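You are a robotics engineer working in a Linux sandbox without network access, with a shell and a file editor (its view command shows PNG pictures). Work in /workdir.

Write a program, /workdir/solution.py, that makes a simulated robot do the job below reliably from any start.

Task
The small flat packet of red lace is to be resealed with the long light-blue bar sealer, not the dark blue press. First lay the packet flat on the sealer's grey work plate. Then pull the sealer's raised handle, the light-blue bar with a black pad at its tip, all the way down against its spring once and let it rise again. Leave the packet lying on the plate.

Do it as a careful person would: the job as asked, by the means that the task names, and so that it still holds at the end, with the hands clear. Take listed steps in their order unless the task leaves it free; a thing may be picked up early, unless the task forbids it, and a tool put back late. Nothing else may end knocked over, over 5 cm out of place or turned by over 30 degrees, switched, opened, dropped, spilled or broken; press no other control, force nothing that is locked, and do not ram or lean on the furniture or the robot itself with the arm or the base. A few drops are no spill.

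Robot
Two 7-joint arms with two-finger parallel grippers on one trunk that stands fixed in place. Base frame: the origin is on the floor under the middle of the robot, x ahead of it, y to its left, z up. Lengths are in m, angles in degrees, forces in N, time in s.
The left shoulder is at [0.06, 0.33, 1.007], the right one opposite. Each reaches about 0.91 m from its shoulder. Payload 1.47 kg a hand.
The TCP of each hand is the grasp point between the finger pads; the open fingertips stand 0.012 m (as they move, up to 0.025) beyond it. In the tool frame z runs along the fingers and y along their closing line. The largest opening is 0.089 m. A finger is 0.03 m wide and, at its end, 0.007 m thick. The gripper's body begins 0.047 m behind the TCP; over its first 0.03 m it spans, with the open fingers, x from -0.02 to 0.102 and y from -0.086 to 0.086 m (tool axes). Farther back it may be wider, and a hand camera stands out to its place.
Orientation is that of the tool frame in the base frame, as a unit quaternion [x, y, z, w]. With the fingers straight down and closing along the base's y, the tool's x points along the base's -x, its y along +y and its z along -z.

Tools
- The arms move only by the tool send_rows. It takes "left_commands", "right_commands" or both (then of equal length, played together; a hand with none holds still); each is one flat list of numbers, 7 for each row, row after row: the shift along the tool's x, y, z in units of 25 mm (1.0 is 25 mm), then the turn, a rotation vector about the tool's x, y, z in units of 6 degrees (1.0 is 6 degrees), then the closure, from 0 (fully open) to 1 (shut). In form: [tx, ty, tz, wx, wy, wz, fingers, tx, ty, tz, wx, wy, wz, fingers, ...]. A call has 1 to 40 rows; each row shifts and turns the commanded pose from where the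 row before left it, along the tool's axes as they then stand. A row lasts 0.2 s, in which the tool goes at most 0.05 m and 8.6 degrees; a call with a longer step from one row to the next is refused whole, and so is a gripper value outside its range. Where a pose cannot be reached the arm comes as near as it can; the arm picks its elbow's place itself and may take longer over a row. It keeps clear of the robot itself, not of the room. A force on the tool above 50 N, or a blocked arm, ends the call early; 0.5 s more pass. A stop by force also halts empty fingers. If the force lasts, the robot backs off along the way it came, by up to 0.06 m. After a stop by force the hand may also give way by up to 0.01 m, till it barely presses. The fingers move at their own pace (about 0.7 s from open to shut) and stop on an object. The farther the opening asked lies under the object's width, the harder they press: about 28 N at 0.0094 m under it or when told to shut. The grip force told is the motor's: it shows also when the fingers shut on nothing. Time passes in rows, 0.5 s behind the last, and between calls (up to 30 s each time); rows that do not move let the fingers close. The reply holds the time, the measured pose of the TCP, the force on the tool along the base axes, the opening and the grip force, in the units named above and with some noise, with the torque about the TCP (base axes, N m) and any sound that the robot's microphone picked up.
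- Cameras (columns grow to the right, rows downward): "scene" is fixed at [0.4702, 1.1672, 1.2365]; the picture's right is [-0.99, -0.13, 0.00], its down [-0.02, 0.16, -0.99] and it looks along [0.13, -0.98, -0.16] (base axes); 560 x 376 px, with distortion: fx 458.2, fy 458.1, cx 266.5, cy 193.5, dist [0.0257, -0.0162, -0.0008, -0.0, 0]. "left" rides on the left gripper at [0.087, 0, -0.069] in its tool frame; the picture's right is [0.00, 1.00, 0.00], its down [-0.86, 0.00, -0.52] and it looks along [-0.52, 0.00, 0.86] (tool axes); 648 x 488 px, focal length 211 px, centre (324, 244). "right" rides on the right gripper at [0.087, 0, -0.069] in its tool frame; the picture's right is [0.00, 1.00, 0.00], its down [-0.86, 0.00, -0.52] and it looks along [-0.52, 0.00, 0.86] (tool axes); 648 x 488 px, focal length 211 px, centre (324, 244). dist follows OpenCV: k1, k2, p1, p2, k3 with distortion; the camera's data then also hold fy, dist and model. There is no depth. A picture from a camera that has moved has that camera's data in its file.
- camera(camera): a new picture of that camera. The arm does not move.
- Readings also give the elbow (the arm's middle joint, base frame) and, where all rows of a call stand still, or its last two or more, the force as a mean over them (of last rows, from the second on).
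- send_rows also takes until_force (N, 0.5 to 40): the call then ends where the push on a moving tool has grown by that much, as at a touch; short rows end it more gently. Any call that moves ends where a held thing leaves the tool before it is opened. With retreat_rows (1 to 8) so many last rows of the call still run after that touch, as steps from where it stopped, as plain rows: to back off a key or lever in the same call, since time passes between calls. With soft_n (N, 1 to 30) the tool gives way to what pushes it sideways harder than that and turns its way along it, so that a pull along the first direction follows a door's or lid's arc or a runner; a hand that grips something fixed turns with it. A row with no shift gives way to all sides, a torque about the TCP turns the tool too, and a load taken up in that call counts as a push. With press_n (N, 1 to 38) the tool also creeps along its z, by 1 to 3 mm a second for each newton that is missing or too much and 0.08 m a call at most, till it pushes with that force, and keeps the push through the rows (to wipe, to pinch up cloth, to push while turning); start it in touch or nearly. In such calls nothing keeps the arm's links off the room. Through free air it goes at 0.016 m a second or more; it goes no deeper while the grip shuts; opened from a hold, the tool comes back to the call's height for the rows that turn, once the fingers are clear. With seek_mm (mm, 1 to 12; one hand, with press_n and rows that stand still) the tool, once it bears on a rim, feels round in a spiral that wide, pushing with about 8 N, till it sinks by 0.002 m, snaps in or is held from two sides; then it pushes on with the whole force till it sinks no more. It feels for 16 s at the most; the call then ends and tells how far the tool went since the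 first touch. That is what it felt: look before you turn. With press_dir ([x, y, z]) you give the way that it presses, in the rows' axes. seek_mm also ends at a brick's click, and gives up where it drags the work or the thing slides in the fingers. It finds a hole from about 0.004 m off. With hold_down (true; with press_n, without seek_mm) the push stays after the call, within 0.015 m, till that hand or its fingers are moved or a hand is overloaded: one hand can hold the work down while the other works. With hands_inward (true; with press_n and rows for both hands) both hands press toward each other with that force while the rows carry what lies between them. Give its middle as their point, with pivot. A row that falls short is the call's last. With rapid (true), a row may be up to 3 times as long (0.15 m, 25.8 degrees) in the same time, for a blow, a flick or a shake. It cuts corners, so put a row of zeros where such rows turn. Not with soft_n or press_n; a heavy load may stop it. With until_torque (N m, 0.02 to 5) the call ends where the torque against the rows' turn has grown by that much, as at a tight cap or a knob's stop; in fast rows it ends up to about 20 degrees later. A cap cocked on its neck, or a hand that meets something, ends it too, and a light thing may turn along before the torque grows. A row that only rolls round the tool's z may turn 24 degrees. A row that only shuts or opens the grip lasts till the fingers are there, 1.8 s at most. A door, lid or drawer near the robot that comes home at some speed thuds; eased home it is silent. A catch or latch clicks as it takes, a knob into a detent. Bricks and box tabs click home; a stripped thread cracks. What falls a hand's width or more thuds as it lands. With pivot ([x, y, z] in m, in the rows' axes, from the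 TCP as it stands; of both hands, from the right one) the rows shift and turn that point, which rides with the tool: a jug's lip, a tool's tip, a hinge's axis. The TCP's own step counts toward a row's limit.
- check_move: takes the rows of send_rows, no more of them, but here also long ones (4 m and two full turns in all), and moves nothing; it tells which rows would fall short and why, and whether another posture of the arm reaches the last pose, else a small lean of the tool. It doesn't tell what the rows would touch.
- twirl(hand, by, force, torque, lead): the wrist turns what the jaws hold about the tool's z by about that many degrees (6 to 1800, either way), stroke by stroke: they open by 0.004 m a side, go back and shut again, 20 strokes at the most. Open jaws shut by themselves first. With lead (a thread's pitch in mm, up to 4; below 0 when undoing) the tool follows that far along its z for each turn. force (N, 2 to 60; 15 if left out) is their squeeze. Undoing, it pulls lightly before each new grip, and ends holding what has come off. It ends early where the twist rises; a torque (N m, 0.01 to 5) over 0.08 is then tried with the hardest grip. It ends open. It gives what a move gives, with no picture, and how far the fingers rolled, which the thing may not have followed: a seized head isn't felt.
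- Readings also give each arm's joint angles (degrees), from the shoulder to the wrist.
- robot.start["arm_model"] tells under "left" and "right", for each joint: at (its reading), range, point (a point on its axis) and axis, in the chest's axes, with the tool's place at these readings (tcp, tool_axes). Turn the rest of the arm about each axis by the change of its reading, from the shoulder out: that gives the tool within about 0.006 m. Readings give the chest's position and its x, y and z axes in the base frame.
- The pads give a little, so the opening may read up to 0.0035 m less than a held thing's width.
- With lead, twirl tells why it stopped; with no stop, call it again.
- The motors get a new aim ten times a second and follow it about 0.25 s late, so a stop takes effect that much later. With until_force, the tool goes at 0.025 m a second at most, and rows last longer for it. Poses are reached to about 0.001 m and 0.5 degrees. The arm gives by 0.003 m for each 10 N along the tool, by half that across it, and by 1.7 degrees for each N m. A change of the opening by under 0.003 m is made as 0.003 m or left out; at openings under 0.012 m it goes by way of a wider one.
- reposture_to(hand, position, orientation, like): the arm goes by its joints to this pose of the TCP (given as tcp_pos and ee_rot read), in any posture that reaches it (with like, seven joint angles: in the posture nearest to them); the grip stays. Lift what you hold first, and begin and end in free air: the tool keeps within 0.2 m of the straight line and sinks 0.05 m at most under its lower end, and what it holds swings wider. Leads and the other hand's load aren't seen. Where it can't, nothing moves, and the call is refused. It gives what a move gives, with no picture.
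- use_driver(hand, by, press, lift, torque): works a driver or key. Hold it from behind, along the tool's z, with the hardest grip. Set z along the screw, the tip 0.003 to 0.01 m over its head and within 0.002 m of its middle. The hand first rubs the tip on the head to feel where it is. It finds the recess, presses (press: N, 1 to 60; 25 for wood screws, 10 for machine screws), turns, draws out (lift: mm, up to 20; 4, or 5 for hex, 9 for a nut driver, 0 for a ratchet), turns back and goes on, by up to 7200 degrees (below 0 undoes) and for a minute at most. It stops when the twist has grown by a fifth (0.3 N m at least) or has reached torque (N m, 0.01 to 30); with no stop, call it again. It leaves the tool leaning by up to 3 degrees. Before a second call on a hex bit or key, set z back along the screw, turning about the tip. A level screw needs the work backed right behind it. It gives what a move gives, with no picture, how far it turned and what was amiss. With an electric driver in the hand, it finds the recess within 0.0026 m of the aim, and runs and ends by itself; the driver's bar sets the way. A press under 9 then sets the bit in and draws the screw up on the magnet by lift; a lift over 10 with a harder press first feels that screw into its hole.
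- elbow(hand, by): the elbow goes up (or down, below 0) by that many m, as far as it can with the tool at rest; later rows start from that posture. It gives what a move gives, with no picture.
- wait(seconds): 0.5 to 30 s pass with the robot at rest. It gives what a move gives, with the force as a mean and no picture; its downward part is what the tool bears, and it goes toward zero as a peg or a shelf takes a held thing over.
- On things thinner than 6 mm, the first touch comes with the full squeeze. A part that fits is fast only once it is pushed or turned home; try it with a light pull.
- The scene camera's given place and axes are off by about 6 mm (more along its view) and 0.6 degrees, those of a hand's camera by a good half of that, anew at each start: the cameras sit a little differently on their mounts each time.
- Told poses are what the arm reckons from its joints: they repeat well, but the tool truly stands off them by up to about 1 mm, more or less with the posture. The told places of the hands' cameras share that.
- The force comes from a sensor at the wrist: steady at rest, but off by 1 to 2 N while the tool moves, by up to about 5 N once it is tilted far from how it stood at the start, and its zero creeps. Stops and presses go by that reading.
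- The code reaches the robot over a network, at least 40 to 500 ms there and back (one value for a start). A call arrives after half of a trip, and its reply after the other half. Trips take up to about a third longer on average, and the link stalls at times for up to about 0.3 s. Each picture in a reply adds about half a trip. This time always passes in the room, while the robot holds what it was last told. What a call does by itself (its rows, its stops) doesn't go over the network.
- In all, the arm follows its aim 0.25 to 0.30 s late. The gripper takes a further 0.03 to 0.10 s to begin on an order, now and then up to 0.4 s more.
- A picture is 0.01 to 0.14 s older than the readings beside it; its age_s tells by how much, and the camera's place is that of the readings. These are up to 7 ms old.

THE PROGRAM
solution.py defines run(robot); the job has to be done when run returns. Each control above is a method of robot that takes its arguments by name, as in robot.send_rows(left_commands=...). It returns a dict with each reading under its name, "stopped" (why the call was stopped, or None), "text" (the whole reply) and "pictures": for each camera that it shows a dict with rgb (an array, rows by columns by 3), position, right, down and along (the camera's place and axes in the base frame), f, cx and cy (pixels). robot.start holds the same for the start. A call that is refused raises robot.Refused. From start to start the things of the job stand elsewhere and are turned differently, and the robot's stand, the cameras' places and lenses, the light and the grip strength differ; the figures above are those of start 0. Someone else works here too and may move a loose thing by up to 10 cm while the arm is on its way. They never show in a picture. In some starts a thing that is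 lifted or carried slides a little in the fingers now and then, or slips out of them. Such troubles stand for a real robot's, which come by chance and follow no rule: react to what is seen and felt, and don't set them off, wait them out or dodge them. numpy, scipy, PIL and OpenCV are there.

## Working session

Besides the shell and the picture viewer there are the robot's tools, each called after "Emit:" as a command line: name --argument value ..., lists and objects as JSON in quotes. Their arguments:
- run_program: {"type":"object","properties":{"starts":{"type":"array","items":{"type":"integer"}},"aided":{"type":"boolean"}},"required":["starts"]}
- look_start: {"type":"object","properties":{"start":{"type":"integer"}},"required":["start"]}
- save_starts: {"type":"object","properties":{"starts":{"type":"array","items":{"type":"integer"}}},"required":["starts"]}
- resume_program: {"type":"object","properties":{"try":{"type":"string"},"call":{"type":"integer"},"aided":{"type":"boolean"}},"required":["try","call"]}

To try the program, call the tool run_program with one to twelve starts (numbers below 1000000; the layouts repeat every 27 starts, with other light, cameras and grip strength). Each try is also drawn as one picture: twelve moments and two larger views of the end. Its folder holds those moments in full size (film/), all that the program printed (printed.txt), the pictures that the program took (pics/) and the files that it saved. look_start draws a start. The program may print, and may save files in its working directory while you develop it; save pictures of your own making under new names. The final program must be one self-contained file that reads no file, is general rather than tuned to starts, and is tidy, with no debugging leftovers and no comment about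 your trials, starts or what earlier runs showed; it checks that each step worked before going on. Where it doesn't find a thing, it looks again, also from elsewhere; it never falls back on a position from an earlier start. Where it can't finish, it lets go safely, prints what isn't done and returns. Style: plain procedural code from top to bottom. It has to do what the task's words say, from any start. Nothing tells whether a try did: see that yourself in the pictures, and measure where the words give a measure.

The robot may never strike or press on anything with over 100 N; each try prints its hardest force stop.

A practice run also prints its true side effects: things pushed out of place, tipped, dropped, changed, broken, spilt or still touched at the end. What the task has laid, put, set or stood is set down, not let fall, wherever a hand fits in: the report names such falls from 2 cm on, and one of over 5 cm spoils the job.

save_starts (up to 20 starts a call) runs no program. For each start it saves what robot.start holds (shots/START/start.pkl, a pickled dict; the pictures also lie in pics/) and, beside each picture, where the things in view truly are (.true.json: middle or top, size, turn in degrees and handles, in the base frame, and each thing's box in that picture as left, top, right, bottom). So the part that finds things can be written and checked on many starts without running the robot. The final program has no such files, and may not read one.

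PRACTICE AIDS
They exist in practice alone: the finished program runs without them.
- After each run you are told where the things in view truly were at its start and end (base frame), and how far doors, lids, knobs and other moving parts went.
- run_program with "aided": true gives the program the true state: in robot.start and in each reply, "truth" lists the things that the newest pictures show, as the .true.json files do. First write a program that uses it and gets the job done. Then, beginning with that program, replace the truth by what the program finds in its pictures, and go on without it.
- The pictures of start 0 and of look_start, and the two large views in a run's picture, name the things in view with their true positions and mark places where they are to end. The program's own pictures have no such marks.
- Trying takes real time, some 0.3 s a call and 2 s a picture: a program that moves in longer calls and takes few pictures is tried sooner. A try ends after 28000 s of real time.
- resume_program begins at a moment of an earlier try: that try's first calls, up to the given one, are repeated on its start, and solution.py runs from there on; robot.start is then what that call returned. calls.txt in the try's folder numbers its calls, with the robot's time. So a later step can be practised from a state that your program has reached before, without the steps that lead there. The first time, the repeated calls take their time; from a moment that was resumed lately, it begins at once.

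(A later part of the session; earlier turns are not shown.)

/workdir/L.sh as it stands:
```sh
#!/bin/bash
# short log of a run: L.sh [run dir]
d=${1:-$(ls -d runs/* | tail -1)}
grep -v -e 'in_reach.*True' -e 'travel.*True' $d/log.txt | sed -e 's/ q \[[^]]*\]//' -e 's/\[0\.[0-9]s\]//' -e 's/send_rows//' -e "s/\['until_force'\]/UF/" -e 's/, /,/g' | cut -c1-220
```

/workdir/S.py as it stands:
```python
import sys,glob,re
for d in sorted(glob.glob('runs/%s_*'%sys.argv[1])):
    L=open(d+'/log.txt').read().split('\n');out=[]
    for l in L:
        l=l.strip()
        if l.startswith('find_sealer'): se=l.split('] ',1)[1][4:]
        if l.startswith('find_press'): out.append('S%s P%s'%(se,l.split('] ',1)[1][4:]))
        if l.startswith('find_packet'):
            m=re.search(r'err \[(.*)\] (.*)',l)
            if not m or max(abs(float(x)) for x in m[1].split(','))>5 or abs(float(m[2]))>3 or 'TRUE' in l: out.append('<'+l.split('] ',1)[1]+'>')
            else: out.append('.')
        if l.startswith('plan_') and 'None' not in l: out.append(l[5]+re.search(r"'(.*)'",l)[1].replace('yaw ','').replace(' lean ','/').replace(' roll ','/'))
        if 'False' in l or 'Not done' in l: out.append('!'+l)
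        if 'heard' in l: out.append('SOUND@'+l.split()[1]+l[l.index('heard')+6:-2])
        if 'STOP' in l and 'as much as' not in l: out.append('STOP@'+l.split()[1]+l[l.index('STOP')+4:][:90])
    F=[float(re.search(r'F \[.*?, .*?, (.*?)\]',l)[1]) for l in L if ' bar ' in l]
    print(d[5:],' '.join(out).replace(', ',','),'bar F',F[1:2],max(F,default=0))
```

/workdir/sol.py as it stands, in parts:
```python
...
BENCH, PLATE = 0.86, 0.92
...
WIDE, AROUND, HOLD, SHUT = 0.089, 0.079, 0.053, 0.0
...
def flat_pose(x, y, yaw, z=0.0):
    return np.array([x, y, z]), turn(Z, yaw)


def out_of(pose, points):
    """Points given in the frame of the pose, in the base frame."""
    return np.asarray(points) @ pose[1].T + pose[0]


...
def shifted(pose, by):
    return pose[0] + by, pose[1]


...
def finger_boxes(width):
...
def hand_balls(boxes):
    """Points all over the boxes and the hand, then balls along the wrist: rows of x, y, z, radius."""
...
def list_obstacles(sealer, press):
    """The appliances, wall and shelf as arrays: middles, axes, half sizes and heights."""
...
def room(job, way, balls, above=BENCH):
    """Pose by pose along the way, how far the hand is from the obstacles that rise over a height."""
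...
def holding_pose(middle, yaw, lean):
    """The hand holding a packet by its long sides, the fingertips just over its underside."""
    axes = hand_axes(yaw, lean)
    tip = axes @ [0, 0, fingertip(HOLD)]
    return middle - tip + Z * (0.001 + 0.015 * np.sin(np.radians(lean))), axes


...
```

Emit:
run_program --starts '[40,45,46,50,51,52,53,34,42,48]' --aided true

```text
start 40: the program ran to its end; ended at 128 s after 65 calls; force stops 0; side effects: none; picture: runs/020_start40/film.png
truly, at the start (base frame, m): lace pack middle [0.599, 0.174, 0.865], turned -23.0 degrees; sealer jaw top [0.575, 0.46, 0.92], turned -93.0 degrees; impulse sealer bar middle [0.641, 0.475, 0.99], turned to -0.0 degrees (shut 0.0, open 18.0); hot foil press lever middle [0.588, 0.044, 1.234], turned to -0.0 degrees (shut 0.0, open 62.0); hot foil press ram middle [0.561, 0.045, 1.0], slid to -0.0 (shut -0.002, open 0.058); leather tag middle [0.374, 0.016, 0.862], turned -83.0 degrees; leather tag middle [0.379, 0.106, 0.862], turned -88.0 degrees; hot foil press power switch middle [0.594, -0.064, 0.937], slid to 0.0 (shut 0.0, open 0.016); taped kraft box middle [0.357, 0.417, 0.875], turned -89.0 degrees
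truly, at the end (base frame, m): lace pack middle [0.544, 0.424, 0.924], turned -94.0 degrees; sealer jaw top [0.575, 0.46, 0.92], turned -93.0 degrees; impulse sealer bar middle [0.641, 0.475, 0.99], turned to -0.0 degrees (shut 0.0, open 18.0); taped kraft box middle [0.357, 0.417, 0.875], turned -89.0 degrees; impulse sealer timer dial middle [0.581, 0.309, 0.9], turned to 0.0 degrees (shut 0.0, open 120.0); taped kraft box middle [0.364, 0.542, 0.875], turned -85.0 degrees; impulse sealer middle [0.579, 0.445, 0.912], turned -93.0 degrees; embossing folder middle [0.398, -0.306, 0.909], turned to -0.0 degrees (shut 0.0, open 80.0); rubber stamp middle [0.372, 0.677, 0.899], turned -103.0 degrees; embossing roller sliding bed middle [0.405, -0.307, 0.897], slid to 0.0 (shut 0.0, open 0.285); embossing roller crank middle [0.536, -0.474, 1.003], turned to 0.0 degrees (shut 0.0, open 360.0); embossing roller roller middle [0.545, -0.315, 0.936], turned to 0.0 degrees (shut 0.0, open 360.0); hot foil press ram middle [0.561, 0.045, 1.0], slid to -0.0 (shut -0.002, open 0.058); leather tag middle [0.379, 0.106, 0.862], turned -88.0 degrees; hot foil press lever middle [0.588, 0.044, 1.234], turned to -0.0 degrees (shut 0.0, open 62.0); impulse sealer cord middle [0.792, 0.406, 0.882]
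truly, parts that move: impulse sealer bar turns from 0 (shut) to 18 (open) degrees: -0 at the start, -0 to 18 on the way, -0 at the end; hot foil press lever turns from 0 (shut) to 62 (open) degrees: -0 at the start, -0 to -0 on the way, -0 at the end; hot foil press ram slides from -2 (shut) to 58 (open) mm: -0 at the start, -0 to -0 on the way, -0 at the end; hot foil press power switch slides from 0 (shut) to 16 (open) mm: 0 at the start, 0 to 0 on the way, 0 at the end; embossing folder turns from 0 (shut) to 80 (open) degrees: -0 at the start, -0 to -0 on the way, -0 at the end; embossing roller sliding bed slides from 0 (shut) to 285 (open) mm: 0 at the start, 0 to 0 on the way, 0 at the end; embossing roller crank turns from 0 (shut) to 360 (open) degrees: 0 at the start, 0 to 0 on the way, 0 at the end; embossing roller roller turns from 0 (shut) to 360 (open) degrees: 0 at the start, 0 to 0 on the way, 0 at the end
['Done: the packet lies on the plate; the handle went down once and is up again.']

start 45: the program ran to its end; ended at 102 s after 56 calls; force stops 0; side effects: none; picture: runs/020_start45/film.png
truly, at the start (base frame, m): lace pack middle [0.308, 0.349, 0.865], turned -9.0 degrees; sealer jaw top [0.5, 0.562, 0.92], turned -85.0 degrees; impulse sealer bar middle [0.563, 0.586, 0.99], turned to -0.0 degrees (shut 0.0, open 18.0); hot foil press lever middle [0.572, 0.152, 1.234], turned to -0.0 degrees (shut 0.0, open 62.0); hot foil press ram middle [0.545, 0.149, 1.0], slid to -0.0 (shut -0.002, open 0.058); leather tag middle [0.364, 0.094, 0.862], turned -75.0 degrees; hot foil press power switch middle [0.594, 0.046, 0.937], slid to 0.0 (shut 0.0, open 0.016); embossing folder middle [0.434, -0.221, 0.909],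 turned to -0.0 degrees (shut 0.0, open 80.0); leather tag middle [0.356, 0.184, 0.862], turned -80.0 degrees; embossing roller sliding bed middle [0.44, -0.221, 0.897], slid to 0.0 (shut 0.0, open 0.285)
truly, at the end (base frame, m): lace pack middle [0.474, 0.521, 0.924], turned -86.0 degrees; sealer jaw top [0.5, 0.562, 0.92], turned -85.0 degrees; impulse sealer bar middle [0.563, 0.586, 0.99], turned to -0.0 degrees (shut 0.0, open 18.0); taped kraft box middle [0.29, 0.489, 0.875], turned -81.0 degrees; impulse sealer timer dial middle [0.527, 0.414, 0.9], turned to 0.0 degrees (shut 0.0, open 120.0); taped kraft box middle [0.28, 0.614, 0.875], turned -77.0 degrees; impulse sealer middle [0.506, 0.547, 0.912], turned -85.0 degrees; rubber stamp middle [0.268, 0.748, 0.899], turned -95.0 degrees; embossing folder middle [0.434, -0.221, 0.909], turned to -0.0 degrees (shut 0.0, open 80.0); embossing roller sliding bed middle [0.44, -0.221, 0.897], slid to 0.0 (shut 0.0, open 0.285); embossing roller crank middle [0.593, -0.368, 1.003], turned to 0.0 degrees (shut 0.0, open 360.0); hot foil press ram middle [0.545, 0.149, 1.0], slid to -0.0 (shut -0.002, open 0.058); leather tag middle [0.356, 0.184, 0.862], turned -80.0 degrees; hot foil press lever middle [0.572, 0.152, 1.234], turned to -0.0 degrees (shut 0.0, open 62.0); impulse sealer cord middle [0.723, 0.539, 0.882]; parcel scale tare button middle [0.506, 0.833, 0.879], slid to -0.0 (shut 0.0, open 0.002)
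truly, parts that move: impulse sealer bar turns from 0 (shut) to 18 (open) degrees: -0 at the start, -0 to 18 on the way, -0 at the end; hot foil press lever turns from 0 (shut) to 62 (open) degrees: -0 at the start, -0 to -0 on the way, -0 at the end; hot foil press ram slides from -2 (shut) to 58 (open) mm: -0 at the start, -0 to -0 on the way, -0 at the end; hot foil press power switch slides from 0 (shut) to 16 (open) mm: 0 at the start, 0 to 0 on the way, 0 at the end; embossing folder turns from 0 (shut) to 80 (open) degrees: -0 at the start, -0 to -0 on the way, -0 at the end; embossing roller sliding bed slides from 0 (shut) to 285 (open) mm: 0 at the start, 0 to 0 on the way, 0 at the end; embossing roller crank turns from 0 (shut) to 360 (open) degrees: 0 at the start, 0 to 0 on the way, 0 at the end; embossing roller roller turns from 0 (shut) to 360 (open) degrees: 0 at the start, 0 to 0 on the way, 0 at the end
['Done: the packet lies on the plate; the handle went down once and is up again.']

start 46: the program ran to its end; ended at 91 s after 51 calls; force stops 0; side effects: none; picture: runs/020_start46/film.png
truly, at the start (base frame, m): lace pack middle [0.371, 0.307, 0.865], turned -19.0 degrees; sealer jaw top [0.589, 0.497, 0.92], turned -91.0 degrees; impulse sealer bar middle [0.655, 0.514, 0.99], turned to -0.0 degrees (shut 0.0, open 18.0); hot foil press lever middle [0.618, 0.081, 1.234], turned to -0.0 degrees (shut 0.0, open 62.0); hot foil press ram middle [0.591, 0.082, 1.0], slid to -0.0 (shut -0.002, open 0.058); leather tag middle [0.405, 0.045, 0.862], turned -81.0 degrees; leather tag middle [0.407, 0.135, 0.862], turned -86.0 degrees; hot foil press power switch middle [0.629, -0.026, 0.937], slid to 0.0 (shut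 0.0, open 0.016); embossing folder middle [0.442, -0.275, 0.909], turned to -0.0 degrees (shut 0.0, open 80.0); embossing roller sliding bed middle [0.448, -0.276, 0.897], slid to 0.0 (shut 0.0, open 0.285)
truly, at the end (base frame, m): lace pack middle [0.56, 0.461, 0.924], turned -92.0 degrees; sealer jaw top [0.589, 0.497, 0.92], turned -91.0 degrees; impulse sealer bar middle [0.655, 0.514, 0.99], turned to -0.0 degrees (shut 0.0, open 18.0); taped kraft box middle [0.373, 0.446, 0.875], turned -87.0 degrees; impulse sealer timer dial middle [0.601, 0.346, 0.9], turned to 0.0 degrees (shut 0.0, open 120.0); taped kraft box middle [0.376, 0.571, 0.875], turned -83.0 degrees; impulse sealer middle [0.594, 0.482, 0.912], turned -91.0 degrees; embossing folder middle [0.442, -0.275, 0.909], turned to -0.0 degrees (shut 0.0, open 80.0); rubber stamp middle [0.379, 0.706, 0.899], turned -101.0 degrees; embossing roller sliding bed middle [0.448, -0.276, 0.897], slid to 0.0 (shut 0.0, open 0.285); embossing roller crank middle [0.585, -0.438, 1.003], turned to 0.0 degrees (shut 0.0, open 360.0); embossing roller roller middle [0.588, -0.278, 0.936], turned to 0.0 degrees (shut 0.0, open 360.0); hot foil press ram middle [0.591, 0.082, 1.0], slid to -0.0 (shut -0.002, open 0.058); leather tag middle [0.407, 0.135, 0.862], turned -86.0 degrees; hot foil press lever middle [0.618, 0.081, 1.234], turned to -0.0 degrees (shut 0.0, open 62.0); impulse sealer cord middle [0.809, 0.451, 0.882]
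truly, parts that move: impulse sealer bar turns from 0 (shut) to 18 (open) degrees: -0 at the start, -0 to 18 on the way, -0 at the end; hot foil press lever turns from 0 (shut) to 62 (open) degrees: -0 at the start, -0 to -0 on the way, -0 at the end; hot foil press ram slides from -2 (shut) to 58 (open) mm: -0 at the start, -0 to -0 on the way, -0 at the end; hot foil press power switch slides from 0 (shut) to 16 (open) mm: 0 at the start, 0 to 0 on the way, 0 at the end; embossing folder turns from 0 (shut) to 80 (open) degrees: -0 at the start, -0 to -0 on the way, -0 at the end; embossing roller sliding bed slides from 0 (shut) to 285 (open) mm: 0 at the start, 0 to 0 on the way, 0 at the end; embossing roller crank turns from 0 (shut) to 360 (open) degrees: 0 at the start, 0 to 0 on the way, 0 at the end; embossing roller roller turns from 0 (shut) to 360 (open) degrees: 0 at the start, 0 to 0 on the way, 0 at the end
['Done: the packet lies on the plate; the handle went down once and is up again.']

start 50: the program ran to its end; ended at 94 s after 64 calls; force stops 0; side effects: none; picture: runs/020_start50/film.png
truly, at the start (base frame, m): lace pack middle [0.397, 0.206, 0.865], turned 10.0 degrees; sealer jaw top [0.599, 0.457, 0.92], turned -94.0 degrees; impulse sealer bar middle [0.666, 0.471, 0.99], turned to -0.0 degrees (shut 0.0, open 18.0); hot foil press lever middle [0.609, 0.041, 1.234], turned to -0.0 degrees (shut 0.0, open 62.0); hot foil press ram middle [0.582, 0.042, 1.0], slid to -0.0 (shut -0.002, open 0.058); leather tag middle [0.395, 0.015, 0.862], turned -84.0 degrees; taped kraft box middle [0.381, 0.417, 0.875], turned -90.0 degrees; taped kraft box middle [0.39, 0.541, 0.875], turned -86.0 degrees; leather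 tag middle [0.401, 0.105, 0.862], turned -89.0 degrees; rubber stamp middle [0.399, 0.676, 0.899], turned -104.0 degrees; hot foil press power switch middle [0.615, -0.067, 0.937], slid to 0.0 (shut 0.0, open 0.016); embossing folder middle [0.416, -0.307, 0.909], turned to -0.0 degrees (shut 0.0, open 80.0); embossing roller sliding bed middle [0.423, -0.308, 0.897], slid to 0.0 (shut 0.0, open 0.285)
truly, at the end (base frame, m): lace pack middle [0.568, 0.42, 0.924], turned 85.0 degrees; sealer jaw top [0.599, 0.457, 0.92], turned -94.0 degrees; impulse sealer bar middle [0.666, 0.471, 0.99], turned to -0.0 degrees (shut 0.0, open 18.0); taped kraft box middle [0.381, 0.417, 0.875], turned -90.0 degrees; impulse sealer timer dial middle [0.604, 0.306, 0.9], turned to 0.0 degrees (shut 0.0, open 120.0); taped kraft box middle [0.39, 0.541, 0.875], turned -86.0 degrees; impulse sealer middle [0.603, 0.442, 0.912], turned -94.0 degrees; embossing folder middle [0.416, -0.307, 0.909], turned to -0.0 degrees (shut 0.0, open 80.0); embossing roller sliding bed middle [0.423, -0.308, 0.897], slid to 0.0 (shut 0.0, open 0.285); rubber stamp middle [0.399, 0.676, 0.899], turned -104.0 degrees; embossing roller crank middle [0.552, -0.476, 1.003], turned to 0.0 degrees (shut 0.0, open 360.0); embossing roller roller middle [0.563, -0.317, 0.936], turned to 0.0 degrees (shut 0.0, open 360.0); hot foil press ram middle [0.582, 0.042, 1.0], slid to -0.0 (shut -0.002, open 0.058); leather tag middle [0.401, 0.105, 0.862], turned -89.0 degrees; hot foil press lever middle [0.609, 0.041, 1.234], turned to -0.0 degrees (shut 0.0, open 62.0); impulse sealer cord middle [0.816, 0.401, 0.882]
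truly, parts that move: impulse sealer bar turns from 0 (shut) to 18 (open) degrees: -0 at the start, -0 to 18 on the way, -0 at the end; hot foil press lever turns from 0 (shut) to 62 (open) degrees: -0 at the start, -0 to -0 on the way, -0 at the end; hot foil press ram slides from -2 (shut) to 58 (open) mm: -0 at the start, -0 to -0 on the way, -0 at the end; hot foil press power switch slides from 0 (shut) to 16 (open) mm: 0 at the start, 0 to 0 on the way, 0 at the end; embossing folder turns from 0 (shut) to 80 (open) degrees: -0 at the start, -0 to -0 on the way, -0 at the end; embossing roller sliding bed slides from 0 (shut) to 285 (open) mm: 0 at the start, 0 to 0 on the way, 0 at the end; embossing roller crank turns from 0 (shut) to 360 (open) degrees: 0 at the start, 0 to 0 on the way, 0 at the end; embossing roller roller turns from 0 (shut) to 360 (open) degrees: 0 at the start, 0 to 0 on the way, 0 at the end
['Done: the packet lies on the plate; the handle went down once and is up again.']

start 51: the program ran to its end; ended at 72 s after 49 calls; force stops 0; side effects: none; picture: runs/020_start51/film.png
truly, at the start (base frame, m): lace pack middle [0.342, 0.321, 0.865], turned -101.0 degrees; sealer jaw top [0.532, 0.528, 0.92], turned -88.0 degrees; impulse sealer bar middle [0.597, 0.549, 0.99], turned to -0.0 degrees (shut 0.0, open 18.0); hot foil press lever middle [0.581, 0.115, 1.234], turned to -0.0 degrees (shut 0.0, open 62.0); hot foil press ram middle [0.554, 0.114, 1.0], slid to -0.0 (shut -0.002, open 0.058); leather tag middle [0.37, 0.069, 0.862], turned -78.0 degrees; leather tag middle [0.367, 0.159, 0.862], turned -83.0 degrees; hot foil press power switch middle [0.597, 0.008, 0.937], slid to 0.0 (shut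 0.0, open 0.016); embossing folder middle [0.422, -0.25, 0.909], turned to -0.0 degrees (shut 0.0, open 80.0); embossing roller sliding bed middle [0.429, -0.25, 0.897], slid to 0.0 (shut 0.0, open 0.285); embossing roller roller middle [0.569, -0.246, 0.936], turned to 0.0 degrees (shut 0.0, open 360.0)
truly, at the end (base frame, m): lace pack middle [0.5, 0.487, 0.924], turned -90.0 degrees; sealer jaw top [0.532, 0.528, 0.92], turned -88.0 degrees; impulse sealer bar middle [0.597, 0.549, 0.99], turned to -0.0 degrees (shut 0.0, open 18.0); taped kraft box middle [0.319, 0.467, 0.875], turned -84.0 degrees; taped kraft box middle [0.315, 0.592, 0.875], turned -80.0 degrees; impulse sealer timer dial middle [0.551, 0.379, 0.9], turned to 0.0 degrees (shut 0.0, open 120.0); impulse sealer middle [0.537, 0.514, 0.912], turned -88.0 degrees; embossing folder middle [0.422, -0.25, 0.909], turned to -0.0 degrees (shut 0.0, open 80.0); embossing roller sliding bed middle [0.429, -0.25, 0.897], slid to 0.0 (shut 0.0, open 0.285); rubber stamp middle [0.311, 0.727, 0.899], turned -98.0 degrees; embossing roller crank middle [0.574, -0.405, 1.003], turned to 0.0 degrees (shut 0.0, open 360.0); embossing roller roller middle [0.569, -0.246, 0.936], turned to 0.0 degrees (shut 0.0, open 360.0); leather tag middle [0.367, 0.159, 0.862], turned -83.0 degrees; hot foil press ram middle [0.554, 0.114, 1.0], slid to -0.0 (shut -0.002, open 0.058); hot foil press lever middle [0.581, 0.115, 1.234], turned to -0.0 degrees (shut 0.0, open 62.0); impulse sealer cord middle [0.753, 0.493, 0.882]
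truly, parts that move: impulse sealer bar turns from 0 (shut) to 18 (open) degrees: -0 at the start, -0 to 18 on the way, -0 at the end; hot foil press lever turns from 0 (shut) to 62 (open) degrees: -0 at the start, -0 to -0 on the way, -0 at the end; hot foil press ram slides from -2 (shut) to 58 (open) mm: -0 at the start, -0 to -0 on the way, -0 at the end; hot foil press power switch slides from 0 (shut) to 16 (open) mm: 0 at the start, 0 to 0 on the way, 0 at the end; embossing folder turns from 0 (shut) to 80 (open) degrees: -0 at the start, -0 to -0 on the way, -0 at the end; embossing roller sliding bed slides from 0 (shut) to 285 (open) mm: 0 at the start, 0 to 0 on the way, 0 at the end; embossing roller roller turns from 0 (shut) to 360 (open) degrees: 0 at the start, 0 to 0 on the way, 0 at the end; embossing roller crank turns from 0 (shut) to 360 (open) degrees: 0 at the start, 0 to 0 on the way, 0 at the end
['Done: the packet lies on the plate; the handle went down once and is up again.']

start 52: the program ran to its end; ended at 82 s after 49 calls; force stops 0; side effects: none; picture: runs/020_start52/film.png
truly, at the start (base frame, m): lace pack middle [0.356, 0.244, 0.865], turned 143.0 degrees; sealer jaw top [0.49, 0.51, 0.92], turned -87.0 degrees; impulse sealer bar middle [0.554, 0.531, 0.99], turned to -0.0 degrees (shut 0.0, open 18.0); hot foil press lever middle [0.547, 0.097, 1.234], turned to -0.0 degrees (shut 0.0, open 62.0); hot foil press ram middle [0.52, 0.096, 1.0], slid to -0.0 (shut -0.002, open 0.058); leather tag middle [0.337, 0.047, 0.862], turned -77.0 degrees; leather tag middle [0.332, 0.137, 0.862], turned -82.0 degrees; hot foil press power switch middle [0.564, -0.009, 0.937], slid to 0.0 (shut 0.0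, open 0.016); embossing folder middle [0.395, -0.271, 0.909], turned to -0.0 degrees (shut 0.0, open 80.0); taped kraft box middle [0.278, 0.445, 0.875], turned -83.0 degrees; embossing roller sliding bed middle [0.401, -0.27, 0.897], slid to 0.0 (shut 0.0, open 0.285); embossing roller roller middle [0.541, -0.264, 0.936], turned to 0.0 degrees (shut 0.0, open 360.0)
truly, at the end (base frame, m): lace pack middle [0.463, 0.47, 0.924], turned 92.0 degrees; sealer jaw top [0.49, 0.51, 0.92], turned -87.0 degrees; impulse sealer bar middle [0.554, 0.531, 0.99], turned to -0.0 degrees (shut 0.0, open 18.0); taped kraft box middle [0.278, 0.445, 0.875], turned -83.0 degrees; impulse sealer timer dial middle [0.512, 0.361, 0.9], turned to 0.0 degrees (shut 0.0, open 120.0); taped kraft box middle [0.272, 0.57, 0.875], turned -79.0 degrees; impulse sealer middle [0.496, 0.495, 0.912], turned -87.0 degrees; embossing folder middle [0.395, -0.271, 0.909], turned to -0.0 degrees (shut 0.0, open 80.0); embossing roller sliding bed middle [0.401, -0.27, 0.897], slid to 0.0 (shut 0.0, open 0.285); embossing roller crank middle [0.549, -0.423, 1.003], turned to 0.0 degrees (shut 0.0, open 360.0); rubber stamp middle [0.266, 0.704, 0.899], turned -97.0 degrees; embossing roller roller middle [0.541, -0.264, 0.936], turned to 0.0 degrees (shut 0.0, open 360.0); hot foil press ram middle [0.52, 0.096, 1.0], slid to -0.0 (shut -0.002, open 0.058); leather tag middle [0.332, 0.137, 0.862], turned -82.0 degrees; hot foil press lever middle [0.547, 0.097, 1.234], turned to -0.0 degrees (shut 0.0, open 62.0); impulse sealer cord middle [0.712, 0.478, 0.882]
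truly, parts that move: impulse sealer bar turns from 0 (shut) to 18 (open) degrees: -0 at the start, -0 to 18 on the way, -0 at the end; hot foil press lever turns from 0 (shut) to 62 (open) degrees: -0 at the start, -0 to -0 on the way, -0 at the end; hot foil press ram slides from -2 (shut) to 58 (open) mm: -0 at the start, -0 to -0 on the way, -0 at the end; hot foil press power switch slides from 0 (shut) to 16 (open) mm: 0 at the start, 0 to 0 on the way, 0 at the end; embossing folder turns from 0 (shut) to 80 (open) degrees: -0 at the start, -0 to -0 on the way, -0 at the end; embossing roller sliding bed slides from 0 (shut) to 285 (open) mm: 0 at the start, 0 to 0 on the way, 0 at the end; embossing roller roller turns from 0 (shut) to 360 (open) degrees: 0 at the start, 0 to 0 on the way, 0 at the end; embossing roller crank turns from 0 (shut) to 360 (open) degrees: 0 at the start, 0 to 0 on the way, 0 at the end
['Done: the packet lies on the plate; the handle went down once and is up again.']

start 53: the program ran to its end; ended at 74 s after 50 calls; force stops 0; side effects: none; picture: runs/020_start53/film.png
truly, at the start (base frame, m): lace pack middle [0.301, 0.344, 0.865], turned 129.0 degrees; sealer jaw top [0.511, 0.525, 0.92], turned -90.0 degrees; impulse sealer bar middle [0.576, 0.543, 0.99], turned to -0.0 degrees (shut 0.0, open 18.0); hot foil press lever middle [0.547, 0.11, 1.234], turned to -0.0 degrees (shut 0.0, open 62.0); hot foil press ram middle [0.52, 0.11, 1.0], slid to -0.0 (shut -0.002, open 0.058); leather tag middle [0.335, 0.07, 0.862], turned -80.0 degrees; hot foil press power switch middle [0.56, 0.002, 0.937], slid to 0.0 (shut 0.0, open 0.016); leather tag middle [0.335, 0.16, 0.862], turned -85.0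 degrees; taped kraft box middle [0.296, 0.47, 0.875], turned -86.0 degrees; impulse sealer timer dial middle [0.525, 0.375, 0.9], turned to 0.0 degrees (shut 0.0, open 120.0); embossing folder middle [0.378, -0.25, 0.909], turned to -0.0 degrees (shut 0.0, open 80.0); taped kraft box middle [0.296, 0.595, 0.875], turned -82.0 degrees
truly, at the end (base frame, m): lace pack middle [0.478, 0.483, 0.924], turned 90.0 degrees; sealer jaw top [0.511, 0.525, 0.92], turned -90.0 degrees; impulse sealer bar middle [0.576, 0.543, 0.99], turned to -0.0 degrees (shut 0.0, open 18.0); taped kraft box middle [0.296, 0.47, 0.875], turned -86.0 degrees; impulse sealer timer dial middle [0.525, 0.375, 0.9], turned to 0.0 degrees (shut 0.0, open 120.0); taped kraft box middle [0.296, 0.595, 0.875], turned -82.0 degrees; impulse sealer middle [0.516, 0.51, 0.912], turned -90.0 degrees; embossing folder middle [0.378, -0.25, 0.909], turned to -0.0 degrees (shut 0.0, open 80.0); embossing roller crank middle [0.524, -0.41, 1.003], turned to 0.0 degrees (shut 0.0, open 360.0); embossing roller sliding bed middle [0.384, -0.25, 0.897], slid to 0.0 (shut 0.0, open 0.285); rubber stamp middle [0.296, 0.73, 0.899], turned -100.0 degrees; embossing roller roller middle [0.524, -0.25, 0.936], turned to 0.0 degrees (shut 0.0, open 360.0); hot foil press ram middle [0.52, 0.11, 1.0], slid to -0.0 (shut -0.002, open 0.058); leather tag middle [0.335, 0.16, 0.862], turned -85.0 degrees; hot foil press lever middle [0.547, 0.11, 1.234], turned to -0.0 degrees (shut 0.0, open 62.0); impulse sealer cord middle [0.731, 0.483, 0.882]
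truly, parts that move: impulse sealer bar turns from 0 (shut) to 18 (open) degrees: -0 at the start, -0 to 18 on the way, -0 at the end; hot foil press lever turns from 0 (shut) to 62 (open) degrees: -0 at the start, -0 to -0 on the way, -0 at the end; hot foil press ram slides from -2 (shut) to 58 (open) mm: -0 at the start, -0 to -0 on the way, -0 at the end; hot foil press power switch slides from 0 (shut) to 16 (open) mm: 0 at the start, 0 to 0 on the way, 0 at the end; impulse sealer timer dial turns from 0 (shut) to 120 (open) degrees: 0 at the start, 0 to 0 on the way, 0 at the end; embossing folder turns from 0 (shut) to 80 (open) degrees: -0 at the start, -0 to -0 on the way, -0 at the end; embossing roller crank turns from 0 (shut) to 360 (open) degrees: 0 at the start, 0 to 0 on the way, 0 at the end; embossing roller sliding bed slides from 0 (shut) to 285 (open) mm: 0 at the start, 0 to 0 on the way, 0 at the end
['Done: the packet lies on the plate; the handle went down once and is up again.']

start 34: the program ran to its end; ended at 76 s after 50 calls; force stops 0; side effects: none; picture: runs/020_start34/film.png
truly, at the start (base frame, m): lace pack middle [0.304, 0.312, 0.865], turned -128.0 degrees; sealer jaw top [0.555, 0.495, 0.92], turned -94.0 degrees; impulse sealer bar middle [0.621, 0.509, 0.99], turned to -0.0 degrees (shut 0.0, open 18.0); hot foil press lever middle [0.566, 0.078, 1.234], turned to -0.0 degrees (shut 0.0, open 62.0); hot foil press ram middle [0.538, 0.08, 1.0], slid to -0.0 (shut -0.002, open 0.058); leather tag middle [0.351, 0.052, 0.862], turned -84.0 degrees; leather tag middle [0.357, 0.141, 0.862], turned -89.0 degrees; hot foil press power switch middle [0.572, -0.03, 0.937], slid to 0.0 (shut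 0.0, open 0.016); embossing folder middle [0.374, -0.27, 0.909], turned to -0.0 degrees (shut 0.0, open 80.0); embossing roller sliding bed middle [0.381, -0.271, 0.897], slid to 0.0 (shut 0.0, open 0.285)
truly, at the end (base frame, m): lace pack middle [0.524, 0.461, 0.924], turned -94.0 degrees; sealer jaw top [0.555, 0.495, 0.92], turned -94.0 degrees; impulse sealer bar middle [0.621, 0.509, 0.99], turned to -0.0 degrees (shut 0.0, open 18.0); taped kraft box middle [0.337, 0.453, 0.875], turned -90.0 degrees; impulse sealer timer dial middle [0.56, 0.344, 0.9], turned to 0.0 degrees (shut 0.0, open 120.0); taped kraft box middle [0.345, 0.578, 0.875], turned -86.0 degrees; impulse sealer middle [0.559, 0.479, 0.912], turned -94.0 degrees; embossing folder middle [0.374, -0.27, 0.909], turned to -0.0 degrees (shut 0.0, open 80.0); embossing roller crank middle [0.51, -0.439, 1.003], turned to 0.0 degrees (shut 0.0, open 360.0); embossing roller sliding bed middle [0.381, -0.271, 0.897], slid to 0.0 (shut 0.0, open 0.285); rubber stamp middle [0.353, 0.713, 0.899], turned -104.0 degrees; embossing roller roller middle [0.521, -0.28, 0.936], turned to 0.0 degrees (shut 0.0, open 360.0); hot foil press ram middle [0.538, 0.08, 1.0], slid to -0.0 (shut -0.002, open 0.058); leather tag middle [0.357, 0.141, 0.862], turned -89.0 degrees; impulse sealer cord middle [0.772, 0.439, 0.882]; hot foil press lever middle [0.566, 0.078, 1.234], turned to -0.0 degrees (shut 0.0, open 62.0)
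truly, parts that move: impulse sealer bar turns from 0 (shut) to 18 (open) degrees: -0 at the start, -0 to 18 on the way, -0 at the end; hot foil press lever turns from 0 (shut) to 62 (open) degrees: -0 at the start, -0 to -0 on the way, -0 at the end; hot foil press ram slides from -2 (shut) to 58 (open) mm: -0 at the start, -0 to -0 on the way, -0 at the end; hot foil press power switch slides from 0 (shut) to 16 (open) mm: 0 at the start, 0 to 0 on the way, 0 at the end; embossing folder turns from 0 (shut) to 80 (open) degrees: -0 at the start, -0 to -0 on the way, -0 at the end; embossing roller sliding bed slides from 0 (shut) to 285 (open) mm: 0 at the start, 0 to 0 on the way, 0 at the end; embossing roller crank turns from 0 (shut) to 360 (open) degrees: 0 at the start, 0 to 0 on the way, 0 at the end; embossing roller roller turns from 0 (shut) to 360 (open) degrees: 0 at the start, 0 to 0 on the way, 0 at the end
['Done: the packet lies on the plate; the handle went down once and is up again.']

start 42: the program ran to its end; ended at 95 s after 59 calls; force stops 0; side effects: none; picture: runs/020_start42/film.png
truly, at the start (base frame, m): lace pack middle [0.394, 0.273, 0.865], turned -101.0 degrees; sealer jaw top [0.576, 0.437, 0.92], turned -96.0 degrees; impulse sealer bar middle [0.643, 0.449, 0.99], turned to -0.0 degrees (shut 0.0, open 18.0); hot foil press lever middle [0.571, 0.021, 1.234], turned to -0.0 degrees (shut 0.0, open 62.0); hot foil press ram middle [0.544, 0.023, 1.0], slid to -0.0 (shut -0.002, open 0.058); leather tag middle [0.356, 0.003, 0.862], turned -86.0 degrees; leather tag middle [0.365, 0.092, 0.862], turned -91.0 degrees; taped kraft box middle [0.369, 0.529, 0.875], turned -88.0 degrees; taped kraft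 box middle [0.357, 0.404, 0.875], turned -92.0 degrees; hot foil press power switch middle [0.572, -0.087, 0.937], slid to 0.0 (shut 0.0, open 0.016); rubber stamp middle [0.383, 0.663, 0.899], turned -106.0 degrees; impulse sealer middle [0.58, 0.422, 0.912], turned -96.0 degrees; impulse sealer timer dial middle [0.576, 0.286, 0.9], turned to 0.0 degrees (shut 0.0, open 120.0)
truly, at the end (base frame, m): lace pack middle [0.542, 0.4, 0.924], turned -97.0 degrees; sealer jaw top [0.576, 0.437, 0.92], turned -96.0 degrees; impulse sealer bar middle [0.643, 0.449, 0.99], turned to -0.0 degrees (shut 0.0, open 18.0); taped kraft box middle [0.357, 0.404, 0.875], turned -92.0 degrees; impulse sealer timer dial middle [0.576, 0.286, 0.9], turned to 0.0 degrees (shut 0.0, open 120.0); taped kraft box middle [0.369, 0.529, 0.875], turned -88.0 degrees; impulse sealer middle [0.58, 0.422, 0.912], turned -96.0 degrees; embossing folder middle [0.366, -0.32, 0.909], turned to -0.0 degrees (shut 0.0, open 80.0); embossing roller sliding bed middle [0.373, -0.321, 0.897], slid to 0.0 (shut 0.0, open 0.285); embossing roller crank middle [0.495, -0.494, 1.003], turned to 0.0 degrees (shut 0.0, open 360.0); rubber stamp middle [0.383, 0.663, 0.899], turned -106.0 degrees; embossing roller roller middle [0.512, -0.335, 0.936], turned to 0.0 degrees (shut 0.0, open 360.0); hot foil press ram middle [0.544, 0.023, 1.0], slid to -0.0 (shut -0.002, open 0.058); leather tag middle [0.365, 0.092, 0.862], turned -91.0 degrees; hot foil press lever middle [0.571, 0.021, 1.234], turned to -0.0 degrees (shut 0.0, open 62.0); impulse sealer cord middle [0.791, 0.373, 0.882]
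truly, parts that move: impulse sealer bar turns from 0 (shut) to 18 (open) degrees: -0 at the start, -0 to 18 on the way, -0 at the end; hot foil press lever turns from 0 (shut) to 62 (open) degrees: -0 at the start, -0 to -0 on the way, -0 at the end; hot foil press ram slides from -2 (shut) to 58 (open) mm: -0 at the start, -0 to -0 on the way, -0 at the end; hot foil press power switch slides from 0 (shut) to 16 (open) mm: 0 at the start, 0 to 0 on the way, 0 at the end; impulse sealer timer dial turns from 0 (shut) to 120 (open) degrees: 0 at the start, 0 to 0 on the way, 0 at the end; embossing folder turns from 0 (shut) to 80 (open) degrees: -0 at the start, -0 to -0 on the way, -0 at the end; embossing roller sliding bed slides from 0 (shut) to 285 (open) mm: 0 at the start, 0 to 0 on the way, 0 at the end; embossing roller crank turns from 0 (shut) to 360 (open) degrees: 0 at the start, 0 to 0 on the way, 0 at the end
['Done: the packet lies on the plate; the handle went down once and is up again.']

start 48: the program ran to its end; ended at 178 s after 78 calls; force stops 0; side effects: none; picture: runs/020_start48/film.png
truly, at the start (base frame, m): lace pack middle [0.67, 0.272, 0.865], turned -65.0 degrees; sealer jaw top [0.473, 0.516, 0.92], turned -88.0 degrees; impulse sealer bar middle [0.537, 0.537, 0.99], turned to -0.0 degrees (shut 0.0, open 18.0); hot foil press lever middle [0.526, 0.103, 1.234], turned to -0.0 degrees (shut 0.0, open 62.0); hot foil press ram middle [0.499, 0.102, 1.0], slid to -0.0 (shut -0.002, open 0.058); leather tag middle [0.316, 0.055, 0.862], turned -78.0 degrees; hot foil press power switch middle [0.543, -0.003, 0.937], slid to 0.0 (shut 0.0, open 0.016); leather tag middle [0.312, 0.145, 0.862], turned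 -83.0 degrees; taped kraft box middle [0.26, 0.453, 0.875], turned -84.0 degrees; embossing folder middle [0.371, -0.263, 0.909], turned to -0.0 degrees (shut 0.0, open 80.0); impulse sealer timer dial middle [0.494, 0.367, 0.9], turned to 0.0 degrees (shut 0.0, open 120.0); embossing roller sliding bed middle [0.378, -0.263, 0.897], slid to 0.0 (shut 0.0, open 0.285); embossing roller roller middle [0.518, -0.257, 0.936], turned to 0.0 degrees (shut 0.0, open 360.0)
truly, at the end (base frame, m): lace pack middle [0.441, 0.476, 0.924], turned -89.0 degrees; sealer jaw top [0.473, 0.516, 0.92], turned -88.0 degrees; impulse sealer bar middle [0.537, 0.537, 0.99], turned to -0.0 degrees (shut 0.0, open 18.0); taped kraft box middle [0.26, 0.453, 0.875], turned -84.0 degrees; impulse sealer timer dial middle [0.494, 0.367, 0.9], turned to 0.0 degrees (shut 0.0, open 120.0); taped kraft box middle [0.255, 0.578, 0.875], turned -80.0 degrees; impulse sealer middle [0.479, 0.502, 0.912], turned -88.0 degrees; embossing folder middle [0.371, -0.263, 0.909], turned to -0.0 degrees (shut 0.0, open 80.0); embossing roller crank middle [0.524, -0.417, 1.003], turned to 0.0 degrees (shut 0.0, open 360.0); embossing roller sliding bed middle [0.378, -0.263, 0.897], slid to 0.0 (shut 0.0, open 0.285); rubber stamp middle [0.25, 0.713, 0.899], turned -98.0 degrees; embossing roller roller middle [0.518, -0.257, 0.936], turned to 0.0 degrees (shut 0.0, open 360.0); leather tag middle [0.312, 0.145, 0.862], turned -83.0 degrees; hot foil press ram middle [0.499, 0.102, 1.0], slid to -0.0 (shut -0.002, open 0.058); hot foil press lever middle [0.526, 0.103, 1.234], turned to -0.0 degrees (shut 0.0, open 62.0); impulse sealer cord middle [0.694, 0.483, 0.882]
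truly, parts that move: impulse sealer bar turns from 0 (shut) to 18 (open) degrees: -0 at the start, -0 to 18 on the way, -0 at the end; hot foil press lever turns from 0 (shut) to 62 (open) degrees: -0 at the start, -0 to -0 on the way, -0 at the end; hot foil press ram slides from -2 (shut) to 58 (open) mm: -0 at the start, -0 to -0 on the way, -0 at the end; hot foil press power switch slides from 0 (shut) to 16 (open) mm: 0 at the start, 0 to 0 on the way, 0 at the end; embossing folder turns from 0 (shut) to 80 (open) degrees: -0 at the start, -0 to -0 on the way, -0 at the end; impulse sealer timer dial turns from 0 (shut) to 120 (open) degrees: 0 at the start, 0 to 0 on the way, 0 at the end; embossing roller sliding bed slides from 0 (shut) to 285 (open) mm: 0 at the start, 0 to 0 on the way, 0 at the end; embossing roller roller turns from 0 (shut) to 360 (open) degrees: 0 at the start, 0 to 0 on the way, 0 at the end
['Done: the packet lies on the plate; the handle went down once and is up again.']
```

```bash
cd /workdir && python3 S.py 020 | cut -c1-420
```

```text
020_start34 S[4.3,4.9,0.0] -0.7 P[0.3,-0.4,0.0] -0.9 . c-34/0/-0 . c-35/0/-0 . SOUND@60.7 thud . bar F [8.3] 29.7
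020_start40 S[3.7,1.3,0.0] -1.0 P[-1.8,-3.5,0.0] -2.0 . s0/15/-0 . s0/15/-0 . c70/0/-0 . c71/0/-0 . SOUND@110.8 thud . bar F [11.1] 31.1
020_start42 S[0.7,-0.2,0.0] -0.6 P[-1.6,-1.6,0.0] -2.3 . c-5/0/-0 . c-4/0/-0 . c-7/0/-0 . c-7/0/-0 . SOUND@78.2 thud . bar F [10.4] 29.7
020_start45 S[-0.1,0.8,0.0] -0.7 P[0.1,-1.4,0.0] -1.7 . c77/0/-0 . c77/0/-0 . c77/0/-0 . SOUND@83.5 thud . bar F [10.2] 27.9
020_start46 S[1.6,3.9,0.0] -0.9 P[-0.9,-3.2,0.0] -0.9 . c72/0/-0 . c74/0/-0 . SOUND@73.0 thud . bar F [7.6] 25.8
020_start48 S[-2.7,0.4,0.0] -1.0 P[-5.4,-2.1,0.0] -0.8 . s-0/30/-0 . s-0/30/-0 . s3/15/-10 . s3/15/-10 . c24/0/-0 . c23/0/-0 . SOUND@158.8 thud . bar F [4.2] 18.6
020_start50 S[2.1,0.8,0.0] -0.5 P[1.2,-2.6,0.0] -1.3 . c-76/0/-0 . c-76/0/-0 STOP@24.7 stopped in row 12 (left hand): the held thing left the tool; the commanded pose is now th . c-76/0/-0 . c-76/0/-0 . SOUND@79.5 thud . bar F [6.4] 21.4
020_start51 S[-0.7,-0.3,0.0] -1.6 P[-4.5,-1.4,0.0] -1.6 . c-12/0/-0 . c-11/0/-0 . SOUND@57.2 thud . bar F [6.0] 22.9
020_start52 S[2.5,1.2,0.0] -0.7 P[0.5,-2.8,0.0] -0.9 . c52/0/-0 . c52/0/-0 . SOUND@64.5 thud . bar F [7.0] 25.9
020_start53 S[-2.0,-2.2,0.0] 0.3 P[1.7,-3.6,0.0] -1.0 . c41/0/-0 . c38/0/-0 . . bar F [8.1] 28.5
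```

```bash
cd /workdir && python3 - <<'EOF'
import json,glob
for f in sorted(glob.glob('shots/0/pics/*scene*.true.json'))[:1]:
    T=json.load(open(f));T=T if isinstance(T,list) else T.get('things',T)
    for t in T:
        if t['name'] in('sealer jaw','lace pack'): print(t)
EOF
./L.sh runs/020_start50 | sed -n 14,24p | cut -c1-150;  ./L.sh runs/019_start36 | sed -n 14,26p | cut -c1-150; ./L.sh runs/020_start34 | grep ' bar ' | tail -5 | cut -c1-150
```

```text
{'name': 'lace pack', 'centre': [0.453, 0.266, 0.865], 'size': [0.064, 0.104, 0.011], 'yaw': -92.0, 'tilt': 0, 'foot_top_z': [0.86, 0.871], 'box': [311, 291, 365, 311]}
{'name': 'sealer jaw', 'top': [0.712, 0.477, 0.92], 'size': [0.2, 0.17], 'yaw': -95.0}
  find_packet at [-0.183,-0.269,0.86] yaw -76 err [1.0,-2.0,0.0] -0.3
  plan_carry ('yaw -76 lean 0 roll -0',[[-0.183,-0.269,0.883],[-0.183,-0.269,0.919],[-0.108,-0.25,0.919],[-0.108,-0.25,0.961],[-0.029,-0.04,0.961],[-0
t 17.1  n=2  p [0.399,0.2041,0.9332] F [0.1,-0.2,-0.1] w 0.0789 g 0   
t 19.9  n=11 UF p [0.3975,0.2042,0.8824] F [0.1,-0.1,0.1] w 0.0789 g 0   
t 20.9  n=1  p [0.3978,0.2038,0.8837] F [-0.3,0.0,3.2] w 0.0556 g 6   
t 21.9 wait n=0  p [0.3979,0.2036,0.8839] F [0.2,-0.2,2.2] w 0.0553 g 5   
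  grip True
t 24.7  n=40  p [0.4735,0.2164,0.9247] F [-0.2,0.0,-0.2] w 0.0524 g 0  STOP stopped in row 12 (left hand): the held thing left the tool; the commanded
t 25.9  n=1  p [0.4736,0.2165,0.9246] F [0.2,-0.1,-0.2] w 0.0792 g 0   
t 27.6  n=6  p [0.4731,0.2157,0.9747] F [0.3,0.0,0.0] w 0.0792 g 0   
t 30.4  n=11  p [0.4548,0.2588,1.16] F [0.8,0.6,0.2] w 0.0792 g 0   
  find_packet at [-0.251,-0.225,0.86] yaw -75 err [1.0,-1.0,0.0] 0.9
  plan_carry ('yaw -75 lean 0 roll -0',[[-0.251,-0.225,0.883],[-0.251,-0.225,0.919],[-0.107,-0.25,0.919],[-0.107,-0.25,0.961],[-0.029,-0.04,0.961],[-0
t 22.0  n=2  p [0.2808,0.2978,0.9333] F [-0.1,0.5,-0.2] w 0.0788 g 0   
t 25.1  n=11 UF p [0.2794,0.2974,0.8829] F [-0.1,0.3,0.1] w 0.0788 g 0   
t 27.0  n=1  p [0.2792,0.2969,0.8848] F [-1.4,0.5,4.9] w 0.0540 g 5   
t 28.4 wait n=0  p [0.2793,0.2969,0.8846] F [-2.0,0.2,4.7] w 0.0547 g 7   
t 29.7 wait n=0  p [0.2794,0.2968,0.8846] F [-1.0,-0.1,4.2] w 0.0547 g 7   
  grip True
t 32.5  n=40  p [0.3721,0.2846,0.9192] F [0.1,-0.1,-0.3] w 0.0521 g 0  STOP stopped in row 10 (left hand): the held thing left the tool; the commanded
t 34.0  n=1  p [0.3724,0.2845,0.9191] F [-0.1,0.0,-0.4] w 0.0792 g 0   
t 36.1  n=6  p [0.3722,0.2849,0.9696] F [-0.5,-0.2,-0.3] w 0.0792 g 0   
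t 39.4  n=12  p [0.4008,0.3179,1.1607] F [-0.4,0.1,-0.4] w 0.0792 g 0   
t 40.8  n=1  p [0.4008,0.3177,1.1598] F [-0.5,0.1,0.0] w 0.0887 g 0   
t 59.3  n=5  p [0.6369,0.6129,0.9979] F [-3.7,-6.1,18.2] w 0.0000 g 22 bar 16.9  
t 60.7  n=4  p [0.637,0.6129,0.9951] F [-4.0,-6.6,18.7] w 0.0000 g 22 bar 17.6  ['heard: thud']
t 62.3  n=5  p [0.6372,0.6133,0.9933] F [-4.7,-7.3,20.7] w 0.0000 g 21 bar 18.0  
t 63.9  n=5  p [0.6372,0.6135,0.9933] F [-6.0,-9.2,25.5] w 0.0000 g 22 bar 18.0  
t 65.5  n=5  p [0.637,0.6134,0.9932] F [-5.2,-9.1,29.7] w 0.0000 g 22 bar 18.0  
```

View /workdir/runs/020_start48/film.png

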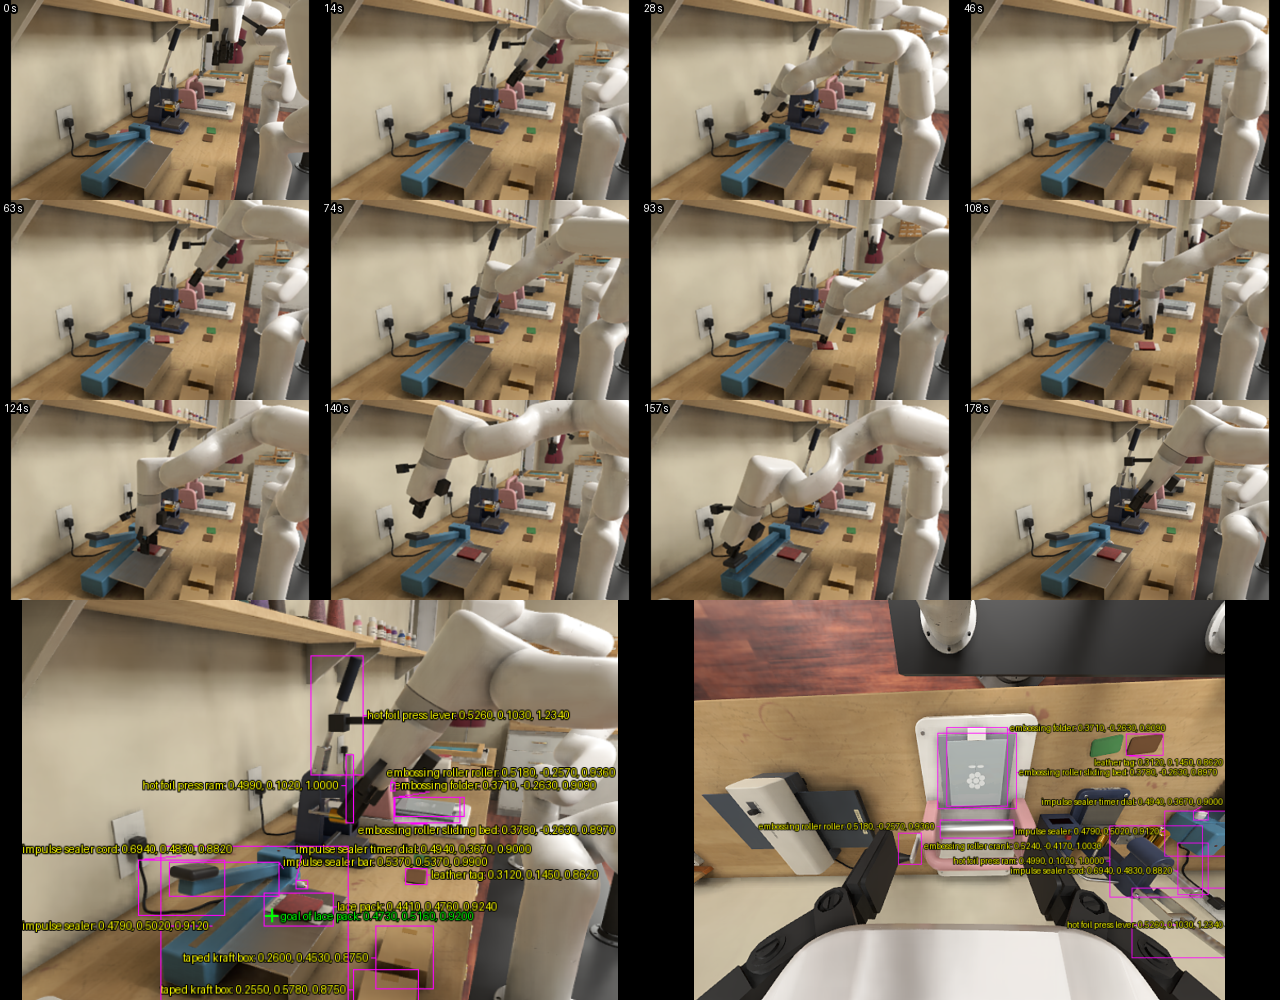

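```bash
cd /workdir && cat > t21.py <<'EOF'
import sol
from sol import *
sol.AMPLE_ROOM=0.05
job=SimpleNamespace(sealer=flat_pose(.55,.5,0));job.press=flat_pose(.55,.085,0);job.obstacles=list_obstacles(job.sealer,job.press)
e=hand_balls(finger_boxes(AROUND))
for lean in (0,5,8,10,15):
    print(lean,[(y,round(float(room(job,[shifted(p:=holding_pose(out_of(job.sealer,[-.029,y,PLATE]),0,lean),Z*.05),p],e,PLATE).min())*1000)) for y in (0.02,0,-.01,-.02,-.03,-.04)])
EOF
python3 t21.py
```

```text
0 [(0.02, 1), (0, 8), (-0.01, 11), (-0.02, 14), (-0.03, 17), (-0.04, 20)]
5 [(0.02, 10), (0, 16), (-0.01, 19), (-0.02, 22), (-0.03, 25), (-0.04, 28)]
8 [(0.02, 16), (0, 21), (-0.01, 24), (-0.02, 27), (-0.03, 30), (-0.04, 33)]
10 [(0.02, 20), (0, 25), (-0.01, 28), (-0.02, 31), (-0.03, 34), (-0.04, 37)]
15 [(0.02, 28), (0, 34), (-0.01, 37), (-0.02, 40), (-0.03, 43), (-0.04, 46)]
```

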